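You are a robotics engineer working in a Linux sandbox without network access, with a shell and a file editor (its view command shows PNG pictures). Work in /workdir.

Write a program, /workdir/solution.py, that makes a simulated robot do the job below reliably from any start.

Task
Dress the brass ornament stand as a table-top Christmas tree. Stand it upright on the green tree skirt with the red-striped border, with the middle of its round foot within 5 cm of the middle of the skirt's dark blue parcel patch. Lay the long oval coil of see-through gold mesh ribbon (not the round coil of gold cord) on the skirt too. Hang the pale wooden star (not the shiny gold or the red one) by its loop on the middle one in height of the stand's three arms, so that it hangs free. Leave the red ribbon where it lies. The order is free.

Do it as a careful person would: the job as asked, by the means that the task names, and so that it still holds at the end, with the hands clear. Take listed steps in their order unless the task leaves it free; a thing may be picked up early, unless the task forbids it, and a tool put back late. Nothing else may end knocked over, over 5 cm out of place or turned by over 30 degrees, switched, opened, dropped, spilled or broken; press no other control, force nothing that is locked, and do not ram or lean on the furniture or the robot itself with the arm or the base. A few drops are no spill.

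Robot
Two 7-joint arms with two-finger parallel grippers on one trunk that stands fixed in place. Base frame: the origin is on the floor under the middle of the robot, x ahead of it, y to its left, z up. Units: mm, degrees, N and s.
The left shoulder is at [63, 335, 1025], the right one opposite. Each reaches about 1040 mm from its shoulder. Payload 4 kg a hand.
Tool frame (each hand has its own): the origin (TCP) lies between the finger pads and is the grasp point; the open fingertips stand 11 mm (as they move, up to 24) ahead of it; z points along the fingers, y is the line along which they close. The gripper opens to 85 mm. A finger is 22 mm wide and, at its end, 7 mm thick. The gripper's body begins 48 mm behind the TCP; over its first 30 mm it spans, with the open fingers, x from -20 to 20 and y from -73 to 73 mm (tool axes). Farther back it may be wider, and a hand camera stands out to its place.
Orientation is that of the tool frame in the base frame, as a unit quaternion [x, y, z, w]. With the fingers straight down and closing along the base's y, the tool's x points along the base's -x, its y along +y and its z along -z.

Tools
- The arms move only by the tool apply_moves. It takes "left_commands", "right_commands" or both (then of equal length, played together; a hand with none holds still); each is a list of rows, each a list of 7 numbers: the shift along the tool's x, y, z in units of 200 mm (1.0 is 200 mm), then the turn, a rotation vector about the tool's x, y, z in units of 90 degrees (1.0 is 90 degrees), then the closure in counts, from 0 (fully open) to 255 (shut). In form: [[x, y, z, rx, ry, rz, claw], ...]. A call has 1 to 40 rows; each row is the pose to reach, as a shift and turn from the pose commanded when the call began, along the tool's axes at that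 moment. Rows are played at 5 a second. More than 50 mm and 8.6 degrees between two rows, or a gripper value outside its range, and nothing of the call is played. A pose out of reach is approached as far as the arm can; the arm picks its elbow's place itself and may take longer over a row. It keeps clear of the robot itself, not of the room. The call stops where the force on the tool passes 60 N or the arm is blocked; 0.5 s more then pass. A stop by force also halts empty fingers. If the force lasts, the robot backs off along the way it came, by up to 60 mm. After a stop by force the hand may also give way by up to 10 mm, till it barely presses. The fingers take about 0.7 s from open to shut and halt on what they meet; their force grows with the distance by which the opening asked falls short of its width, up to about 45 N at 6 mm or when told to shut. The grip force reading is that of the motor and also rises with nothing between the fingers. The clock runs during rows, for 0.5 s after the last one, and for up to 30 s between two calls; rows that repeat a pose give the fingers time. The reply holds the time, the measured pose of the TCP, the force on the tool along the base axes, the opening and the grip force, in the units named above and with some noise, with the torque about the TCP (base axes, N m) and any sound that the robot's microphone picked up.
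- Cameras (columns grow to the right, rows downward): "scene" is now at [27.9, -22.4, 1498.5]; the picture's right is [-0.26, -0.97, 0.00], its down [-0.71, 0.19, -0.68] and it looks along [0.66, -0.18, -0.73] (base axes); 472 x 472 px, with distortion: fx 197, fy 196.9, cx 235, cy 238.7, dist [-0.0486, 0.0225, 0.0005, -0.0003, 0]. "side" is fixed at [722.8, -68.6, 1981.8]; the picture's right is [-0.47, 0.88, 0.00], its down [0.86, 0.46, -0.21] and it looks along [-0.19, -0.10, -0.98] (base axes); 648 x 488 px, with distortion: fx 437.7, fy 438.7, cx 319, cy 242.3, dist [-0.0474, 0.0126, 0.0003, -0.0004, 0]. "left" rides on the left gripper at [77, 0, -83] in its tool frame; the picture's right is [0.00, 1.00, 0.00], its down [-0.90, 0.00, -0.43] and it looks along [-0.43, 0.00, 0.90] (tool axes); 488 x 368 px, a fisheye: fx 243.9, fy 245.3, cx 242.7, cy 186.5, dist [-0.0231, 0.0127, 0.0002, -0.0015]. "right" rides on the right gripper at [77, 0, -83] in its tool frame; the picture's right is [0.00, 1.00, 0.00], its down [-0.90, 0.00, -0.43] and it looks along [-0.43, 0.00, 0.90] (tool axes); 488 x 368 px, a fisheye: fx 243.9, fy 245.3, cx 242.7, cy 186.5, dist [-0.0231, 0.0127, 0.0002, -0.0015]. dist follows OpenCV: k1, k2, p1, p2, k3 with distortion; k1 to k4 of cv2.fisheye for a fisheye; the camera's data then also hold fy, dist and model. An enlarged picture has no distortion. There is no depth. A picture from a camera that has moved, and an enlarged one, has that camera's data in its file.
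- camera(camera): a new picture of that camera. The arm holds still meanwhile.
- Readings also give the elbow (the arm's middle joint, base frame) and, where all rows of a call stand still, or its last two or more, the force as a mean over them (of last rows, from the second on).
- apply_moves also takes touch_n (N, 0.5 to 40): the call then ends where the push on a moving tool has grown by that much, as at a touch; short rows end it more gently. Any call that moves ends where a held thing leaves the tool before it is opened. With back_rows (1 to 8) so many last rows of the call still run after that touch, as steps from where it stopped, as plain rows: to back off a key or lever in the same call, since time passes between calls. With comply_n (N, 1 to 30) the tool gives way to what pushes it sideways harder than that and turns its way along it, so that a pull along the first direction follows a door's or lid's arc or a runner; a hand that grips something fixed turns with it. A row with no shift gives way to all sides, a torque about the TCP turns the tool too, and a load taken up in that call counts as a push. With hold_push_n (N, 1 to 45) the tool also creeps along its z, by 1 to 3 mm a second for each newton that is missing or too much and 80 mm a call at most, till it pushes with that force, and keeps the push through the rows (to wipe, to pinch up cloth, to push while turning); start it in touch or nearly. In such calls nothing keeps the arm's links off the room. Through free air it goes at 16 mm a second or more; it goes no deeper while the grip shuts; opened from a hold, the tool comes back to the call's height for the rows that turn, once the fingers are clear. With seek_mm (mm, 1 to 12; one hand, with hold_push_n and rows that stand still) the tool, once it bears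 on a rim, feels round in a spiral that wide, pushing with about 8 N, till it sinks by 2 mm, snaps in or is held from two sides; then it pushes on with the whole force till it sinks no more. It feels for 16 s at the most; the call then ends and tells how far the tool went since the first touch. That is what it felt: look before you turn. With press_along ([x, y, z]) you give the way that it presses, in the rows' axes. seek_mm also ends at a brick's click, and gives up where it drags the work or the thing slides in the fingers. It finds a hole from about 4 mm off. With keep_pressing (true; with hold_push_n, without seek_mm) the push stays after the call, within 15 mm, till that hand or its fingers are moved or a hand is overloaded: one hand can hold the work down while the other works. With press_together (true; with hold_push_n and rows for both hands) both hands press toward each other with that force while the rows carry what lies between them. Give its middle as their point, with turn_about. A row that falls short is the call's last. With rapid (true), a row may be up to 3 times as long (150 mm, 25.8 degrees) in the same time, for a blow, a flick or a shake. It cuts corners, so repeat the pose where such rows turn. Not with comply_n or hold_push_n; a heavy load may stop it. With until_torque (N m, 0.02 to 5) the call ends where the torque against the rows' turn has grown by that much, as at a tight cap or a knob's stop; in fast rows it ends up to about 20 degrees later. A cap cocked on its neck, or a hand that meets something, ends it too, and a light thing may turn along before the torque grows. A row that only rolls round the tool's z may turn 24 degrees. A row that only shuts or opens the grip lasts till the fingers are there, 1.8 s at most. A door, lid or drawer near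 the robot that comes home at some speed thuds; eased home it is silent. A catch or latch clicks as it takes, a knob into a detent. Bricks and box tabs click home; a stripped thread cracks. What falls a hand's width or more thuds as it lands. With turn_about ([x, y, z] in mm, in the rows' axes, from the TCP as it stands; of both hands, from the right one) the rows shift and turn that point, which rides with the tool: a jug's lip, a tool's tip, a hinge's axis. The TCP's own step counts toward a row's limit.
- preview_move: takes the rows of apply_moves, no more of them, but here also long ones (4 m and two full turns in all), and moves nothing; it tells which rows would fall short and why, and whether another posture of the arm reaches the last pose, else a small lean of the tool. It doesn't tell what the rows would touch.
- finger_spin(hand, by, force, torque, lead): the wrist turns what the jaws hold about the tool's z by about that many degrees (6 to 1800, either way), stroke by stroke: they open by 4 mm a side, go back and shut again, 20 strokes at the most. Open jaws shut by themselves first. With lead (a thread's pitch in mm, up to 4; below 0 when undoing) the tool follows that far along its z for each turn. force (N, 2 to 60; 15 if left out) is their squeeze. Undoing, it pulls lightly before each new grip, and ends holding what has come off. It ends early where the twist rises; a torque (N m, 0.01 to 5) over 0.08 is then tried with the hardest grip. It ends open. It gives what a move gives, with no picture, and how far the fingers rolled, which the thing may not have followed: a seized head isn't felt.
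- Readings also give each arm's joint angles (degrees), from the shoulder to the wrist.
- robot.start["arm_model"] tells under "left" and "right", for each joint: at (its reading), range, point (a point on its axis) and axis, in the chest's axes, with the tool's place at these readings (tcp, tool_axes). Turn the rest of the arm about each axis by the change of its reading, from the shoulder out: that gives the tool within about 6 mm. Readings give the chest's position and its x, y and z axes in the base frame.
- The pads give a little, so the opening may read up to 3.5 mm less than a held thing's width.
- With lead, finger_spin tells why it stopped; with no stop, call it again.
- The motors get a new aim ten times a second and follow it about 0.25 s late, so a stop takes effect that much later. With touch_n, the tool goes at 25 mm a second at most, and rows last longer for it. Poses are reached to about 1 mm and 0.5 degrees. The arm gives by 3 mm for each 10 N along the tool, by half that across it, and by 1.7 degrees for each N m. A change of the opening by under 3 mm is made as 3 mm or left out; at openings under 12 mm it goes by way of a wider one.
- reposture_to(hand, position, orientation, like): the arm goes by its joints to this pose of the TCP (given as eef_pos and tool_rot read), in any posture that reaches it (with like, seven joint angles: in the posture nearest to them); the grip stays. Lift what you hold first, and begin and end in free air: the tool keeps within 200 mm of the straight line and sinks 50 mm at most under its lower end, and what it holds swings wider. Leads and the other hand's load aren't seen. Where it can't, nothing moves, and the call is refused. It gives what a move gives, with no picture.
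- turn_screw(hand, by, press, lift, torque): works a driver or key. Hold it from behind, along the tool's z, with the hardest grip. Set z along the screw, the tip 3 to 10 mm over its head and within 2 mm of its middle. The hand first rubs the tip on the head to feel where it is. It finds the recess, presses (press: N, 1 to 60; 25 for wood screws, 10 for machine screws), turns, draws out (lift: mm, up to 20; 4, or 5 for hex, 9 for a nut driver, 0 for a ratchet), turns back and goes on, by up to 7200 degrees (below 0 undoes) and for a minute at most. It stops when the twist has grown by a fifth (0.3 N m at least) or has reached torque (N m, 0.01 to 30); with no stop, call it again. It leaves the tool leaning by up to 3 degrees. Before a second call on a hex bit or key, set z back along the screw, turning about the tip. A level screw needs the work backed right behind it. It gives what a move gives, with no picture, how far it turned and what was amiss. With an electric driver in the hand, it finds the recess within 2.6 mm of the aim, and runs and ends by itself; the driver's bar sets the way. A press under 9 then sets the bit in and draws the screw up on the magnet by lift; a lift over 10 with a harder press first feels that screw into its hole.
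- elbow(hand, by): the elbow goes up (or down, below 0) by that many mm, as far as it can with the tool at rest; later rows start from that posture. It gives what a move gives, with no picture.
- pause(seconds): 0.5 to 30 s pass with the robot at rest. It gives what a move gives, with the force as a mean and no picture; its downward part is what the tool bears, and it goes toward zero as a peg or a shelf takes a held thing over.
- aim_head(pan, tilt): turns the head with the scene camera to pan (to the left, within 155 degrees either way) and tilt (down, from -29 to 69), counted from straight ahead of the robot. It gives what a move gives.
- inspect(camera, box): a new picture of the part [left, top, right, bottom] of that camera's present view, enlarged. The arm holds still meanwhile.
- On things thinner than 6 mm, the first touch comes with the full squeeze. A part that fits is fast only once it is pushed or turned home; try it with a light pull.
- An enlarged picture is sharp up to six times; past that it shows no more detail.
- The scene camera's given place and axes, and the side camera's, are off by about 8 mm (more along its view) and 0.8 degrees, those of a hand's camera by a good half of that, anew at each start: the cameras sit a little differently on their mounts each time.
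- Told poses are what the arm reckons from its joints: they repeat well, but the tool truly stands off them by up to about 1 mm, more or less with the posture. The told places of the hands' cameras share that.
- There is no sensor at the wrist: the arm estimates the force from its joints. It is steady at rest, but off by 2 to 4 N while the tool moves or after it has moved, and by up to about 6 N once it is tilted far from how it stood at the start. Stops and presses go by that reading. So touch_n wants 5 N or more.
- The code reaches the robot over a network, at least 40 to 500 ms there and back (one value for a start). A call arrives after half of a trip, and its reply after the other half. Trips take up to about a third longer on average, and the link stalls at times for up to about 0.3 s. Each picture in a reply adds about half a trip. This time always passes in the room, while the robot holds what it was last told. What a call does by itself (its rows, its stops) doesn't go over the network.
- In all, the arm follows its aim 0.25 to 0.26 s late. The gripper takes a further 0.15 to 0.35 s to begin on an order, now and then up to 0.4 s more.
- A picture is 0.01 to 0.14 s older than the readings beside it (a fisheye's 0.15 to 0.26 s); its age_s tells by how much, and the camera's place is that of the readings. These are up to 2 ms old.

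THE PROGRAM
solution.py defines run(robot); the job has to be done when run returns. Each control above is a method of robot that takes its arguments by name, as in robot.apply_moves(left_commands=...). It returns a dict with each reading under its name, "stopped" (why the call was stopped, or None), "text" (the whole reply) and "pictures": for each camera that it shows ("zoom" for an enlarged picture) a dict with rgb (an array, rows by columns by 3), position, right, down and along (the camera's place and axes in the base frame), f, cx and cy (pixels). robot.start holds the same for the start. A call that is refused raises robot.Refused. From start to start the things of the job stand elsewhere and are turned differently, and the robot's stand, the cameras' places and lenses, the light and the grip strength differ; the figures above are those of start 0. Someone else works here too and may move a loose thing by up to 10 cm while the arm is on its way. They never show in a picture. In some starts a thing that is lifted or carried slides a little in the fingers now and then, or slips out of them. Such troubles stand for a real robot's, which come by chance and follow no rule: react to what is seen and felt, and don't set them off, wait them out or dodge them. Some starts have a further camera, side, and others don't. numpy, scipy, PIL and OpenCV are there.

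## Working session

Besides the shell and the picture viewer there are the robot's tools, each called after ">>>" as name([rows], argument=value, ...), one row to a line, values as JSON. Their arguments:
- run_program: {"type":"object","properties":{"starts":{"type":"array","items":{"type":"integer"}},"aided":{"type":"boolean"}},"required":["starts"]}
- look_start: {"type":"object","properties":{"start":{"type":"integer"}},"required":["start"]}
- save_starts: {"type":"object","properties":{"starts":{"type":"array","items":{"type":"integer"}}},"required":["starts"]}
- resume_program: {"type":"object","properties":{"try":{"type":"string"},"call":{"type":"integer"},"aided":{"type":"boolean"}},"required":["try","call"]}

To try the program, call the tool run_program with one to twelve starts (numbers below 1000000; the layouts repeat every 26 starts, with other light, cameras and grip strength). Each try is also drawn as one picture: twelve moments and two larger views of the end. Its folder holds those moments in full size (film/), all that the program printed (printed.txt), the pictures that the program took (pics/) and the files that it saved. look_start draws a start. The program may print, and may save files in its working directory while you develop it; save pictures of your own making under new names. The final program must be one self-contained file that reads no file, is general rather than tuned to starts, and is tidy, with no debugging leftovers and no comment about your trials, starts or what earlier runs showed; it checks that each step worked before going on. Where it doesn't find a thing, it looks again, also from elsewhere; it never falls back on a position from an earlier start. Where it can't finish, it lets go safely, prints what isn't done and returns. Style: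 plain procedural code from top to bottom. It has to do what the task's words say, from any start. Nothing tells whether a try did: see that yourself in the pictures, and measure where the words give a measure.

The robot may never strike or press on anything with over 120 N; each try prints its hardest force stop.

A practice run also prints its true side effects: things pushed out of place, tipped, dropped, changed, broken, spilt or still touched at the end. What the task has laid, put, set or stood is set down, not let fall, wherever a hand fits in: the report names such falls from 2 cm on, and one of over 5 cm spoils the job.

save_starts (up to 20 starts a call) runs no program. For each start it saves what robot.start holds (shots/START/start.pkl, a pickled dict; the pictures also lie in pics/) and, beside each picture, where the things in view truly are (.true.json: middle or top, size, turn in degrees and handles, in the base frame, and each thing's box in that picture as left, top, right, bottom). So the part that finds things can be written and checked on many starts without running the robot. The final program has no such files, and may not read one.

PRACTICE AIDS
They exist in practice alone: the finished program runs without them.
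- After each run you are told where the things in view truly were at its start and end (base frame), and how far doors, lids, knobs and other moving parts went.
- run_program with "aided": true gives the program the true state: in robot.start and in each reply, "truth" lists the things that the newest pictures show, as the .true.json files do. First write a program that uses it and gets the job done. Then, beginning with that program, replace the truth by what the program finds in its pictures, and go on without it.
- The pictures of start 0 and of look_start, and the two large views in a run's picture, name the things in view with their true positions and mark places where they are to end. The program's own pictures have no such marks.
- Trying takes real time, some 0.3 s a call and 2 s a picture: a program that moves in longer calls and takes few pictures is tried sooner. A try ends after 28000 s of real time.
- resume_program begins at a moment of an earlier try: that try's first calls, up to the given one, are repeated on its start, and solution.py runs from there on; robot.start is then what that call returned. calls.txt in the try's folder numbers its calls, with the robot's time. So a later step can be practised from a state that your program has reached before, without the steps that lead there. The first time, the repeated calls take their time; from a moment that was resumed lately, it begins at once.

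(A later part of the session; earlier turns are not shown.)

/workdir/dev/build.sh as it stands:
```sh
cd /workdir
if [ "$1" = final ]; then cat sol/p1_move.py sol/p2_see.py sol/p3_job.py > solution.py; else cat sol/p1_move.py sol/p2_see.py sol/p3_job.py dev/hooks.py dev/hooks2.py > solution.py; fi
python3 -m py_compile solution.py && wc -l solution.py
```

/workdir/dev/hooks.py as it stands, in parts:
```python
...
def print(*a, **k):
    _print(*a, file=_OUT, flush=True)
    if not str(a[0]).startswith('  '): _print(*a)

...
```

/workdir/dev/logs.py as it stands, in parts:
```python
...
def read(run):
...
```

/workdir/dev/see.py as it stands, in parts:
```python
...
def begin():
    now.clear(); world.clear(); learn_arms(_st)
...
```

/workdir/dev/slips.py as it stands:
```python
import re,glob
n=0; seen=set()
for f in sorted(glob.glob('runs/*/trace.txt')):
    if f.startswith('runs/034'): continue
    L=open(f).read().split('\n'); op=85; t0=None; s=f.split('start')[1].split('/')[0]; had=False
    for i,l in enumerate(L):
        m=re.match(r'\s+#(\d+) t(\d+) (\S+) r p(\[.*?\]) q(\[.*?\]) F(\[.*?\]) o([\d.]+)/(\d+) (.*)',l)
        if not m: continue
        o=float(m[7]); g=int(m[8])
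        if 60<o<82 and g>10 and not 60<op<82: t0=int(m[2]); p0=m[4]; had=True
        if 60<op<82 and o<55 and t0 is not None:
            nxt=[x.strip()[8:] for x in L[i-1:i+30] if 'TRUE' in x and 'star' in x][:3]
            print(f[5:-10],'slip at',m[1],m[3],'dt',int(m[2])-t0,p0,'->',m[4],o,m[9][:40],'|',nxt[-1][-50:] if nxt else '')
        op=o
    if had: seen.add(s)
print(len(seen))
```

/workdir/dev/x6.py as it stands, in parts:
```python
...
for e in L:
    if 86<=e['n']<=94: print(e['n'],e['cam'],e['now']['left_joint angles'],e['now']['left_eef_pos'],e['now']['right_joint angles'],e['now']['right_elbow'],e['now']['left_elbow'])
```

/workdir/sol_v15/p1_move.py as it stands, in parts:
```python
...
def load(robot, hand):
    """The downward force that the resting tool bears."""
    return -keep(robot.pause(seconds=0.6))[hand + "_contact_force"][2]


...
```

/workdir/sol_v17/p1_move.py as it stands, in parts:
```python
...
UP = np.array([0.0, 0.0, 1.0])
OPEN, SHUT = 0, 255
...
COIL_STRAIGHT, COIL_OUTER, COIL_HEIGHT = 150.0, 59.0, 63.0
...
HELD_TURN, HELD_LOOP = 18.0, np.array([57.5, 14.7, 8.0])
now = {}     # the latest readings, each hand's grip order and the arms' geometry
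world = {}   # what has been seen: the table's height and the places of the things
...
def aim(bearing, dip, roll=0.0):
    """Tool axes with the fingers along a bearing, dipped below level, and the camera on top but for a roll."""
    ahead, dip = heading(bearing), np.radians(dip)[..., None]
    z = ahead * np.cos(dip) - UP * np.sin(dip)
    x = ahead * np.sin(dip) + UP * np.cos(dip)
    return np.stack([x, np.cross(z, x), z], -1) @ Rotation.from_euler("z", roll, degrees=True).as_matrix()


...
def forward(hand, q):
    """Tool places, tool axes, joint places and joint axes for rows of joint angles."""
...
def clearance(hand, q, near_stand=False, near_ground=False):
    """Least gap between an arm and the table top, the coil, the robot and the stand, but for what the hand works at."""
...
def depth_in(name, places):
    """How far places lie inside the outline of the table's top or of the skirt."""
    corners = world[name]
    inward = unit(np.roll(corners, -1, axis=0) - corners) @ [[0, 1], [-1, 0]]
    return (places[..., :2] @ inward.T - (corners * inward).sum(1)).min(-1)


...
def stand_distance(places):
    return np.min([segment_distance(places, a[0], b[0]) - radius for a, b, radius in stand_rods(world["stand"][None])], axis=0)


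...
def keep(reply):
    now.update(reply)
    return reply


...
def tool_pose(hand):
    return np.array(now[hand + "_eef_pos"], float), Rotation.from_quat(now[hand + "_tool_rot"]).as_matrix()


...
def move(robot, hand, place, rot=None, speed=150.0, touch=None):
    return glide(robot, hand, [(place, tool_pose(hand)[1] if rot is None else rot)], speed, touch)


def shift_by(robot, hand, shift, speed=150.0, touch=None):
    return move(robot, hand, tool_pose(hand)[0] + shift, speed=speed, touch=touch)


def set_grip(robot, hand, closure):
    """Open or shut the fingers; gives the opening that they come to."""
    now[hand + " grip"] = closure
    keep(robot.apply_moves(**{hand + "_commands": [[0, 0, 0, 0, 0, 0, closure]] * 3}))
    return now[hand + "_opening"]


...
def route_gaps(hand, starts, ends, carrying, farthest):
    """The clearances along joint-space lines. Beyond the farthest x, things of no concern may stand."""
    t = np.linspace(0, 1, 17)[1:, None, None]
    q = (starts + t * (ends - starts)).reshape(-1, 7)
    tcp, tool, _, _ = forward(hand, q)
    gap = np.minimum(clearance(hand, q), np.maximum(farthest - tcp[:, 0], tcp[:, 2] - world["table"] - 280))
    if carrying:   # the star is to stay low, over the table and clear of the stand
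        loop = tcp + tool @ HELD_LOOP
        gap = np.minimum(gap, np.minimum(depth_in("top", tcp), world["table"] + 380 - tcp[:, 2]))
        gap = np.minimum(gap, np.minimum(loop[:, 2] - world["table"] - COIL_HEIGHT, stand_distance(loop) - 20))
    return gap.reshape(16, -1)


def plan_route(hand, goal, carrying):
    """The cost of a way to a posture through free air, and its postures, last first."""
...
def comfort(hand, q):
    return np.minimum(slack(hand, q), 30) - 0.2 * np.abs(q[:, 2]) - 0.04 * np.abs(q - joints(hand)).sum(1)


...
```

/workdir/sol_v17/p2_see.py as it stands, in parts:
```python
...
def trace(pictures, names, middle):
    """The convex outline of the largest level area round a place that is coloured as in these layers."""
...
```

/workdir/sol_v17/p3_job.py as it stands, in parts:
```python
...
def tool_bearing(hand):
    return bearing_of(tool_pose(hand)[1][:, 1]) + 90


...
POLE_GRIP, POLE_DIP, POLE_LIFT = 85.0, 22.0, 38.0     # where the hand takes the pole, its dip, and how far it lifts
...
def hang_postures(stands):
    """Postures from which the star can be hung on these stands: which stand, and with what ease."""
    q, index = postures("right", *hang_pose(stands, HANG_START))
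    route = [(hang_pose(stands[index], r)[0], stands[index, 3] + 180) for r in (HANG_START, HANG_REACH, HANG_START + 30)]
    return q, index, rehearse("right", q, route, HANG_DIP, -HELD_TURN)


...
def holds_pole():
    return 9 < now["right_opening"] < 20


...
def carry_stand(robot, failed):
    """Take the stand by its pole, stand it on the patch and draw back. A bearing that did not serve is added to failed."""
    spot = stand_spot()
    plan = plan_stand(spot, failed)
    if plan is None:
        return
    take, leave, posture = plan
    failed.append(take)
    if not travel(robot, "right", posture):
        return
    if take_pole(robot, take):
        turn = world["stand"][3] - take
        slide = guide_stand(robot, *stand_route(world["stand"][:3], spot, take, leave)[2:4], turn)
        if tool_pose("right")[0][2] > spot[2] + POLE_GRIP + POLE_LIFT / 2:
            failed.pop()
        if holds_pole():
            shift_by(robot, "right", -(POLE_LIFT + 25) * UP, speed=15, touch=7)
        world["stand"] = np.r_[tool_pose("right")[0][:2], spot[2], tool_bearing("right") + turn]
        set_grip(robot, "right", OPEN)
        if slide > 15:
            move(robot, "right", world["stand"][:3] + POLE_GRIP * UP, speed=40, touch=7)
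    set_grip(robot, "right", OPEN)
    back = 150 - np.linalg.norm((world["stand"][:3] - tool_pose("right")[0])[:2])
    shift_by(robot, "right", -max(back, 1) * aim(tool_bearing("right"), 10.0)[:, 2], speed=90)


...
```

```bash
cd /workdir && grep -n -A14 -B8 '#55 t104' runs/025_start88/trace.txt | cut -c1-200; bash dev/build.sh
```

```text
60-   #49 t99 apply_ r p[652, -321, 926] q[-38, 45, -19, 115, 74, -48, -18] F[1.3, 1.0, -12.3] o11.5/41  
61-    @ find_held_stand [ 655.5 -319.2  782.8  340.4] 0.53 ok err [ 3.3  3.7 -6.2  2.4]
62-    @@ sag 57.7 true 51.5
63-      ## TRUE 52 brass ornament stand [665.0, -311.0, 984.0] -> [670.0, -280.0, 987.0] -142.0 1
64-   #52 t101 apply_ r p[657, -288, 930] q[-31, 42, -19, 120, 57, -46, -9] F[0.9, -1.5, -11.3] o11.5/40  
65-    @ find_held_stand [ 660.1 -286.8  787.6  336.3] 0.45 ok err [ 3.9  3.9 -5.4  3.3]
66-    @@ sag 57.2 true 51.8
67-      ## TRUE 55 brass ornament stand [670.0, -280.0, 987.0] -> [655.0, -260.0, 962.0] -145.0 7
68:   #55 t104 apply_ r p[663, -256, 936] q[-22, 41, -18, 124, 39, -49, 0] F[-0.2, -4.0, 0.9] o7.9/37  
69-   #56 t106 apply_ r p[664, -256, 936] q[-23, 41, -18, 124, 39, -49, -1] F[0.7, -2.0, -4.3] o7.9/36 stopped in row 7 (right hand): the force on the tool changed by as much as was asked; the command
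70-      ## TRUE 57 brass ornament stand [656.0, -260.0, 963.0] -> [664.0, -267.0, 962.0] -145.0 7
71-   #57 t108 apply_ r p[664, -256, 935] q[-22, 41, -18, 124, 38, -49, 0] F[0.9, 0.2, -2.4] o85.2/0  
72-   #58 t113 apply_ r p[664, -255, 853] q[-20, 54, -14, 124, 35, -59, 8] F[0.9, 0.1, -1.2] o84.8/0  
73-   #59 t114 apply_ r p[664, -255, 853] q[-20, 54, -14, 124, 35, -59, 8] F[1.0, 0.0, -1.2] o84.8/0  
74-   #60 t118 apply_ r p[534, -323, 879] q[-37, 50, -9, 143, 52, -70, 15] F[1.1, 1.0, -2.0] o85.2/0  
75-  < carry_stand None t118
76-  > locate right stand 
77-   #61 t121 repost r p[476, -414, 909] q[-51, 39, 2, 135, 88, -67, -20] F[1.5, 1.4, -1.8] o85.2/0  
78-   #62 t124 repost r p[414, -443, 1163] q[-61, 2, 2, 111, 121, -86, -64] F[0.9, -1.3, -1.4] o85.2/0  
79-    @ find_stand [ 653.1 -258.9  775.3   88.9] 0.26 REJECTED err [  3.5  18.2  19.3 118.9]
80-   #65 t129 repost r p[585, -466, 1277] q[-47, 0, -8, 106, 97, -47, -59] F[0.6, -1.7, -2.5] o85.2/0  
81-   #66 t132 repost r p[641, -439, 1380] q[-19, -4, -4, 101, 75, -8, -56] F[0.9, -0.9, -2.2] o85.2/0  
82-   #67 t135 repost r p[603, -363, 1358] q[3, -7, -6, 95, 50, 31, -49] F[-0.1, -0.9, -2.3] o84.8/0  
1366 solution.py
```

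>>> run_program(starts=[160], aided=true)

```text
start 160: the program ran to its end; ended at 430 s after 210 calls; force stops 0; side effects: none; picture: runs/042_start160/film.png
truly, at the start (base frame, mm): brass ornament stand middle [660.0, -540.0, 952.0], turned -23.0 degrees; tree skirt middle [776.0, 15.0, 766.0], its own corners [[629.0, -136.0, 771.0], [630.0, -136.0, 776.0], [629.0, -136.0, 762.0], [629.0, -136.0, 767.0]], 26% lying open; gold wired mesh ribbon middle [758.0, 331.0, 792.0], its own corners [[620.0, 325.0, 760.0], [620.0, 325.0, 823.0], [781.0, 392.0, 823.0], [781.0, 392.0, 760.0]], 14% lying open; wooden star ornament middle [480.0, -153.0, 764.0], turned 180.0 degrees; middle arm of the stand top [674.0, -477.0, 1022.0], turned -178.0 degrees
truly, at the end (base frame, mm): brass ornament stand middle [766.0, 100.0, 962.0], turned 144.0 degrees; tree skirt middle [776.0, 15.0, 766.0], its own corners [[629.0, -136.0, 771.0], [630.0, -136.0, 776.0], [629.0, -136.0, 762.0], [629.0, -136.0, 767.0]], 26% lying open; gold wired mesh ribbon middle [605.0, 67.0, 806.0], its own corners [[662.0, -62.0, 772.0], [664.0, -61.0, 835.0], [524.0, 62.0, 841.0], [527.0, 63.0, 778.0]], 15% lying open; wooden star ornament middle [739.0, 43.0, 978.0], turned -9.0 degrees; middle arm of the stand top [738.0, 42.0, 1032.0], turned -11.0 degrees; gold cord garland middle [564.0, 597.0, 765.0]; red ribbon middle [696.0, 431.0, 762.0], its own corners [[925.0, 462.0, 767.0], [925.0, 399.0, 767.0], [463.0, 399.0, 762.0], [463.0, 462.0, 762.0]], 38% lying open
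truly, parts that move: right back drawer slides from 0 (shut) to 320 (open) mm: 0 at the start, 0 to 0 on the way, 0 at the end; middle back drawer slides from 0 (shut) to 320 (open) mm: 0 at the start, 0 to 0 on the way, 0 at the end
cpu 48 s
```

```bash
cd /workdir && cp dev/final_v17.py solution.py; awk '/#33 /,/#49 /' runs/042_start160/trace.txt | cut -c1-210
```

```text
   #33 t90 apply_ r p[677, -548, 849] q[10, 63, 7, 80, -105, -65, 41] F[0.1, 1.1, -2.0] o85.2/0  
   #34 t93 apply_ r p[676, -548, 850] q[10, 63, 7, 80, -105, -65, 41] F[-0.4, 0.8, -1.7] o11.5/28  
    @ find_held_stand [ 677.  -547.9  754.9   91.1] 0.42 ok err [ 0.9 -1.  -5.1 -0.9]
    @@ sag 9.6 true 4.5
      ## TRUE 37 brass ornament stand [660.0, -540.0, 952.0] -> [661.0, -541.0, 989.0] -23.0 0
   #37 t96 apply_ r p[678, -548, 886] q[10, 59, 7, 81, -106, -66, 44] F[-0.1, 0.5, -11.6] o11.5/28  
    @ find_held_stand [ 678.5 -548.1  792.3   90.5] 0.50 ok err [ 1.4 -0.2 -4.7 -1.5]
    @@ sag 8.9 true 4.2
      ## TRUE 40 brass ornament stand [661.0, -541.0, 989.0] -> [663.0, -508.0, 991.0] -16.0 0
   #40 t99 apply_ r p[680, -514, 888] q[13, 56, 7, 88, -100, -62, 40] F[1.2, -1.7, -10.6] o11.5/28  
    @ find_held_stand [ 680.8 -513.3  793.5  104.3] 0.48 ok err [ 1.  -0.4 -4.5  5.3]
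    @@ sag 9.6 true 5.1
      ## TRUE 43 brass ornament stand [663.0, -508.0, 991.0] -> [667.0, -476.0, 990.0] -7.0 0
   #43 t102 apply_ r p[685, -479, 887] q[16, 54, 7, 95, -92, -59, 34] F[1.4, -1.2, -9.1] o11.5/28  
    @ find_held_stand [ 685.9 -478.4  792.8  106.1] 0.52 ok err [ 1.6 -0.3 -4.2 -1.9]
    @@ sag 9.3 true 5.1
      ## TRUE 46 brass ornament stand [667.0, -476.0, 990.0] -> [670.0, -444.0, 990.0] 1.0 0
   #46 t105 apply_ r p[688, -444, 887] q[19, 52, 7, 101, -84, -56, 29] F[-0.1, 0.1, -8.6] o11.5/28  
    @ find_held_stand [ 689.3 -444.   793.9  115.5] 0.52 ok err [ 1.8 -0.3 -3.1 -0.5]
    @@ sag 8.2 true 5.1
      ## TRUE 49 brass ornament stand [670.0, -444.0, 990.0] -> [674.0, -412.0, 991.0] 9.0 0
   #49 t108 apply_ r p[692, -410, 888] q[21, 51, 7, 106, -76, -55, 23] F[0.2, 0.7, -8.4] o11.5/28  
```

```bash
cd /workdir && python3 dev/slips.py | grep -v '^03[57]' | cut -c1-230; python3 - <<'E'
import pickle, glob, numpy as np
np.set_printoptions(precision=0, suppress=True, linewidth=200)
L = pickle.load(open('runs/042_start160/log.pkl','rb'))
w = L[-1]['world']; print('top', w['top'].min(0), w['top'].max(0), 'patch', w['patch'])
E
awk '/> thread_star/,/< thread_star/' runs/042_start160/trace.txt | grep repost | cut -c1-120
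```

```text
012_start27 slip at 102 apply_ dt 2 [430, -162, 778] -> [430, -162, 841] 54.1 stopped in row 7 (right hand): the held  | -352.0, 902.0] -> [651.0, -371.0, 927.0] -112.0 55
012_start34 slip at 81 apply_ dt 2 [430, -62, 778] -> [431, -63, 850] 7.2 stopped in row 8 (right hand): the held  |  -110.0, 855.0] -> [373.0, -28.0, 894.0] 138.0 117
012_start36 slip at 85 apply_ dt 3 [431, -113, 778] -> [430, -111, 870] 53.2 stopped in row 10 (right hand): the held | 166.0, 857.0] -> [502.0, -401.0, 1052.0] -162.0 98
013_start27 slip at 105 repost dt 12 [426, -181, 775] -> [626, -207, 948] 25.2 stopped (right hand): the held thing lef | , -265.0, 772.0] -> [611.0, -263.0, 772.0] 1.0 100
015_start63 slip at 87 repost dt 14 [478, -183, 776] -> [745, -112, 980] 38.0 stopped (right hand): the held thing lef | , -159.0, 977.0] -> [715.0, -85.0, 799.0] 94.0 110
018_start63 slip at 122 repost dt 6 [478, -182, 776] -> [630, -602, 974] 43.9 stopped (right hand): the held thing lef |  -204.0, 859.0] -> [648.0, -603.0, 764.0] 152.0 90
018_start63 slip at 139 repost dt 4 [656, -582, 776] -> [672, -545, 1021] 0.0   | 562.0, 979.0] -> [639.0, -438.0, 968.0] -140.0 109
030_start129 slip at 122 repost dt 6 [428, -133, 775] -> [613, -214, 878] 0.0   | -156.0, 859.0] -> [627.0, -237.0, 877.0] -162.0 82
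64
top [ 417. -792.] [1437. 1008.] patch [737. 108. 777.]
   #146 t269 repost r p[673, -220, 882] q[22, 35, 10, 101, 19, 13, -86] F[-0.9, 0.4, -0.8] o76.1/27  
   #147 t272 repost r p[750, -222, 926] q[13, 38, 13, 105, 43, -23, -79] F[-2.1, 0.1, 1.6] o76.1/27  
   #148 t275 repost r p[695, -176, 946] q[10, 42, 24, 108, 67, -62, -74] F[-0.9, 0.8, 1.3] o76.1/27  
   #149 t278 repost r p[536, -158, 978] q[2, 44, 27, 111, 93, -96, -68] F[-1.6, 1.9, 1.4] o75.6/27  
   #150 t281 repost r p[724, -46, 977] q[0, 62, 5, 71, 84, -82, -29] F[-4.0, 1.4, 1.9] o75.6/26  
```

```bash
cd /workdir && sed -n 1,25p dev/x8.py; sed -n 1,30p dev/see.py
```

```text
exec(open('/workdir/dev/see.py').read()); exec(open('/workdir/sol/p3_job.py').read())
import os
from multiprocessing import Pool
runs={}
for f in sorted(glob.glob('runs/02[0-7]_*')+glob.glob('runs/030_*')+glob.glob('runs/01[7-9]_*'))[::-1]:
    if os.path.exists(f+'/log.pkl'): runs.setdefault(int(f.split('start')[1])%26,f)
def job(k):
    f=runs[k]; L=read(f); begin()
    i=[i for i,e in enumerate(L) if 'carry_stand' in e['tag']][0]
    now.update(L[i-1]['now']); W=dict(L[i]['world']); W['table']=float(W['table']); world.update(W)
    out='%2d %s patch %s stand %s'%(k,f[5:],W['patch'][:2].round(),W['stand'].round())
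    for n in range(4):
        spot=stand_spot(); p=plan_stand(spot,[])
        if p is None: return out+' NONE'
        take,leave,q=p; st=world['stand']
        route=stand_route(st[:3],spot,np.array([take]),np.array([leave]))
        e=rehearse('right',q[None],route,POLE_DIP,load=STAND_MASS)[0]
        S=[]; qq=q[None]; K=[]; D=[]
        for (p0,b0),(p1,b1) in zip(route,route[1:]):
            for t in np.linspace(0,1,12)[1:]:
                q0=qq; qq,ok=inverse('right',qq,p0+t*(p1-p0),aim(b0+t*(b1-b0),POLE_DIP),3); S.append(strain('right',qq,STAND_MASS)[0]); K.append(slack("right",qq)[0]); D.append(np.abs(qq-q0).max() if ok[0] else 999)
        world['stand']=np.r_[spot,st[3]+leave-take]
        out+=' | take %.0f leave %.0f ease %.0f slack %.0f dq %.0f strain %.1f -> %.0f'%(take,leave,e,min(K),max(D),max(S),world['stand'][3]%360)
        if stand_is_turned(): return out
    return out+' UNTURNED'
import sys; sys.path.insert(0,'/workdir/dev')
exec(open('/workdir/sol/p1_move.py').read()); exec(open('/workdir/sol/p2_see.py').read())
from logs import *
import glob, pickle, time
np.set_printoptions(precision=1, suppress=True, linewidth=220)
_src=open('/workdir/dev/core.py').read()
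exec(_src[_src.index('def true_stand'):])
_st=pickle.load(open('/workdir/shots/0/start.pkl','rb'))
def begin():
    now.clear(); world.clear(); learn_arms(_st)
def dev(e):
    now.update(e['now']); p=dict(e['pic']); return develop(p,e['cam'])
def err(a,b):
    if a is None: return None
    d=np.array(a); d[:4]-=b; d[3]=wrap(d[3]); return d
def f2(s): return ' '.join('%.2f'%v for v in np.ravel(s))

LAST=[0]
def accepted(poses,scores,least):
    LAST[0]=scores[0]; return poses[0]
```

```bash
cd /workdir && cat > dev/x9.py <<'E'
exec(open('/workdir/dev/see.py').read()); exec(open('/workdir/sol/p3_job.py').read())
import os, re
from multiprocessing import Pool
runs={}
for f in sorted(glob.glob('runs/02[4-7]_*')+glob.glob('runs/03[0-3]_*'))[::-1]:
    if os.path.exists(f+'/log.pkl'): runs.setdefault(int(f.split('start')[1]),f)
K=[0]
def route_gaps(hand, starts, ends, carrying, farthest):
    t = np.linspace(0, 1, 17)[1:, None, None]
    q = (starts + t * (ends - starts)).reshape(-1, 7)
    tcp, tool, _, _ = forward(hand, q)
    gap = np.minimum(clearance(hand, q), np.maximum(farthest - tcp[:, 0], tcp[:, 2] - world["table"] - 280))
    if carrying:
        loop, height = tcp + tool @ HELD_LOOP, tcp[:, 2] - world["table"]
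        gap = np.minimum(gap, np.minimum(depth_in("top", tcp) - K[0] * np.maximum(height - 100, 0), 380 - height))
        gap = np.minimum(gap, np.minimum(loop[:, 2] - world["table"] - COIL_HEIGHT, stand_distance(loop) - 20))
    return gap.reshape(16, -1)
def job(k):
    f=runs[k]; L=read(f); begin()
    T=open(f+'/trace.txt').read()
    if '> thread_star' not in T: return None
    q0=eval(re.findall(r' r p\[.*?\] q(\[.*?\])', T[:T.index('> thread_star')])[-1])
    I=[i for i,e in enumerate(L) if 'thread_star' in e['tag']]
    if not I: return None
    i=I[0]; now.update(L[i-1]['now']); W=dict(L[i]['world']); W['table']=float(W['table']); world.update(W); now['right_joint angles']=q0
    if 'top' not in world: return None
    out=[]
    for K[0] in (0,1,1.5):
        q,_,ease=hang_postures(world['stand'][None]); merits=np.where(ease>5,comfort('right',q)+0.5*np.minimum(ease,20),-np.inf); routes=[]
        while len(routes)<3 and merits.max(initial=-np.inf)>-np.inf:
            best=np.argmax(merits); cost,way=plan_route('right',q[best],True); routes.append((0.04*cost-merits[best],way)); merits[np.abs(q-q[best]).max(1)<60]=-np.inf
        cost,way=min(routes,key=lambda r:r[0]); way=[np.array(q0,float)]+way[::-1]
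        Q=np.vstack([np.linspace(a,b,20) for a,b in zip(way,way[1:])]); tcp,tool,_,_=forward('right',Q)
        h=tcp[:,2]-world['table']; d=depth_in('top',tcp); hi=h>140
        out.append([d[hi].min(), h.max(), clearance('right',Q).min(), np.linalg.norm(np.diff(tcp,axis=0),axis=1).sum(), cost])
    return k,np.array(out)
R=[r for r in Pool(6).map(job,list(runs)) if r]
A=np.array([r[1] for r in R]); print(len(A))
for j in range(3): print('depth when high', np.percentile(A[:,j,0],[0,10,25,50]), 'max h',np.percentile(A[:,j,1],[50,90,100]),'clear',np.percentile(A[:,j,2],[0,10,50]),'len',np.percentile(A[:,j,3],[50,90]),'inf',np.isinf(A[:,j,4]).sum())
E
OMP_NUM_THREADS=1 python3 dev/x9.py
```

```text
36
depth when high [104.  109.1 117.3 125.4] max h [231.9 253.2 267.5] clear [49.5 57.7 67. ] len [746.2 784.3] inf 0
depth when high [129.3 161.  203.6 219.7] max h [216.2 223.3 313.9] clear [49.5 68.9 70.6] len [635.3 704.5] inf 0
depth when high [152.9 193.3 210.3 224.9] max h [215.5 220.8 304.4] clear [18.3 53.6 70.6] len [631.4 685.7] inf 0
```

```bash
cd /workdir && python3 - <<'E'
p='sol/p1_move.py'; s=open(p).read()
old='''    if carrying:   # the star is to stay low, over the table and clear of the stand
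        loop = tcp + tool @ HELD_LOOP
        gap = np.minimum(gap, np.minimum(depth_in("top", tcp), world["table"] + 380 - tcp[:, 2]))
'''
new='''    if carrying:   # the star is to stay low, clear of the stand, and the farther from the table's edge the higher it is
        loop, height = tcp + tool @ HELD_LOOP, tcp[:, 2] - world["table"]
        gap = np.minimum(gap, np.minimum(depth_in("top", tcp) - np.maximum(height - 100, 0), 380 - height))
'''
assert old in s; open(p,'w').write(s.replace(old,new))
p='sol/p3_job.py'; s=open(p).read()
old='''        if holds_pole():
            shift_by(robot, "right", -(POLE_LIFT + 25) * UP, speed=15, touch=7)
'''
new='''        shift_by(robot, "right", -(POLE_LIFT + 25) * UP, speed=15, touch=7)   # a pole that has slipped may still hang in the hand
'''
assert old in s; open(p,'w').write(s.replace(old,new))
E
cat sol/p1_move.py sol/p2_see.py sol/p3_job.py - > solution.py <<'E'

def run(robot):
    keep(robot.start); now["left grip"], now["right grip"] = OPEN, SHUT
    def say(tag): print(tag, now["right_eef_pos"], now["right_contact_force"], now["right_opening"], now["stopped"])
    shift_by(robot, "right", -(POLE_LIFT + 25) * UP, speed=15, touch=7); say("lowered")
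    foot = np.r_[tool_pose("right")[0][:2], 772]
    set_grip(robot, "right", OPEN); say("open")
    move(robot, "right", foot + POLE_GRIP * UP, speed=40, touch=7); say("down")
    shift_by(robot, "right", -150 * aim(tool_bearing("right"), 10.0)[:, 2], speed=90); say("back")
E
```

```text
(no output)
```

>>> resume_program(try="040_start160", call=43)

```text
start 160: the program ran to its end; ended at 115 s after 4 calls; force stops 0; side effects: none; picture: runs/043_start160/film.png
truly, at the start (base frame, mm): brass ornament stand middle [660.0, -540.0, 952.0], turned -23.0 degrees; tree skirt middle [776.0, 15.0, 766.0], its own corners [[629.0, -136.0, 771.0], [630.0, -136.0, 776.0], [629.0, -136.0, 762.0], [629.0, -136.0, 767.0]], 26% lying open; gold wired mesh ribbon middle [758.0, 331.0, 792.0], its own corners [[620.0, 325.0, 760.0], [620.0, 325.0, 823.0], [781.0, 392.0, 823.0], [781.0, 392.0, 760.0]], 14% lying open; wooden star ornament middle [480.0, -153.0, 764.0], turned 180.0 degrees; middle arm of the stand top [674.0, -477.0, 1022.0], turned -178.0 degrees
truly, at the end (base frame, mm): brass ornament stand middle [663.0, -427.0, 952.0], turned -45.0 degrees; tree skirt middle [776.0, 15.0, 766.0], its own corners [[629.0, -136.0, 771.0], [630.0, -136.0, 776.0], [629.0, -136.0, 762.0], [629.0, -136.0, 767.0]], 26% lying open; gold wired mesh ribbon middle [758.0, 331.0, 792.0], its own corners [[620.0, 325.0, 760.0], [620.0, 325.0, 823.0], [781.0, 392.0, 823.0], [781.0, 392.0, 760.0]], 14% lying open; wooden star ornament middle [480.0, -153.0, 764.0], turned 180.0 degrees; middle arm of the stand top [699.0, -373.0, 1022.0], turned 160.0 degrees; gold cord garland middle [564.0, 597.0, 765.0]; red ribbon middle [696.0, 431.0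, 762.0], its own corners [[925.0, 462.0, 767.0], [925.0, 399.0, 767.0], [463.0, 399.0, 762.0], [463.0, 462.0, 762.0]], 38% lying open
lowered [680.8, -513.7, 921.8] [0.5, 0.9, -1.0] 7.2 stopped in row 11 (right hand): the force on the tool changed by as much as was asked; the commanded pose now lies on the row's line, as far along as the tool got
open [680.0, -512.4, 921.6] [-0.6, 2.9, -1.2] 85.2 None
down [679.9, -511.8, 921.5] [-0.7, 3.2, -1.1] 85.2 stopped in row 4 (right hand): the force on the tool changed by as much as was asked; the commanded pose now lies on the row's line, as far along as the tool got
back [632.0, -374.0, 948.7] [1.5, -0.3, -0.9] 85.2 None
```

```bash
cd /workdir && bash dev/build.sh final
```

```text
1264 solution.py
```

```bash
cd /workdir && cp solution.py dev/final_v18.py && rm -rf sol_v18 && cp -r sol sol_v18 && md5sum solution.py
```

```text
ce6c04a6bbef7726ee47ae91bee96f9b  solution.py
```

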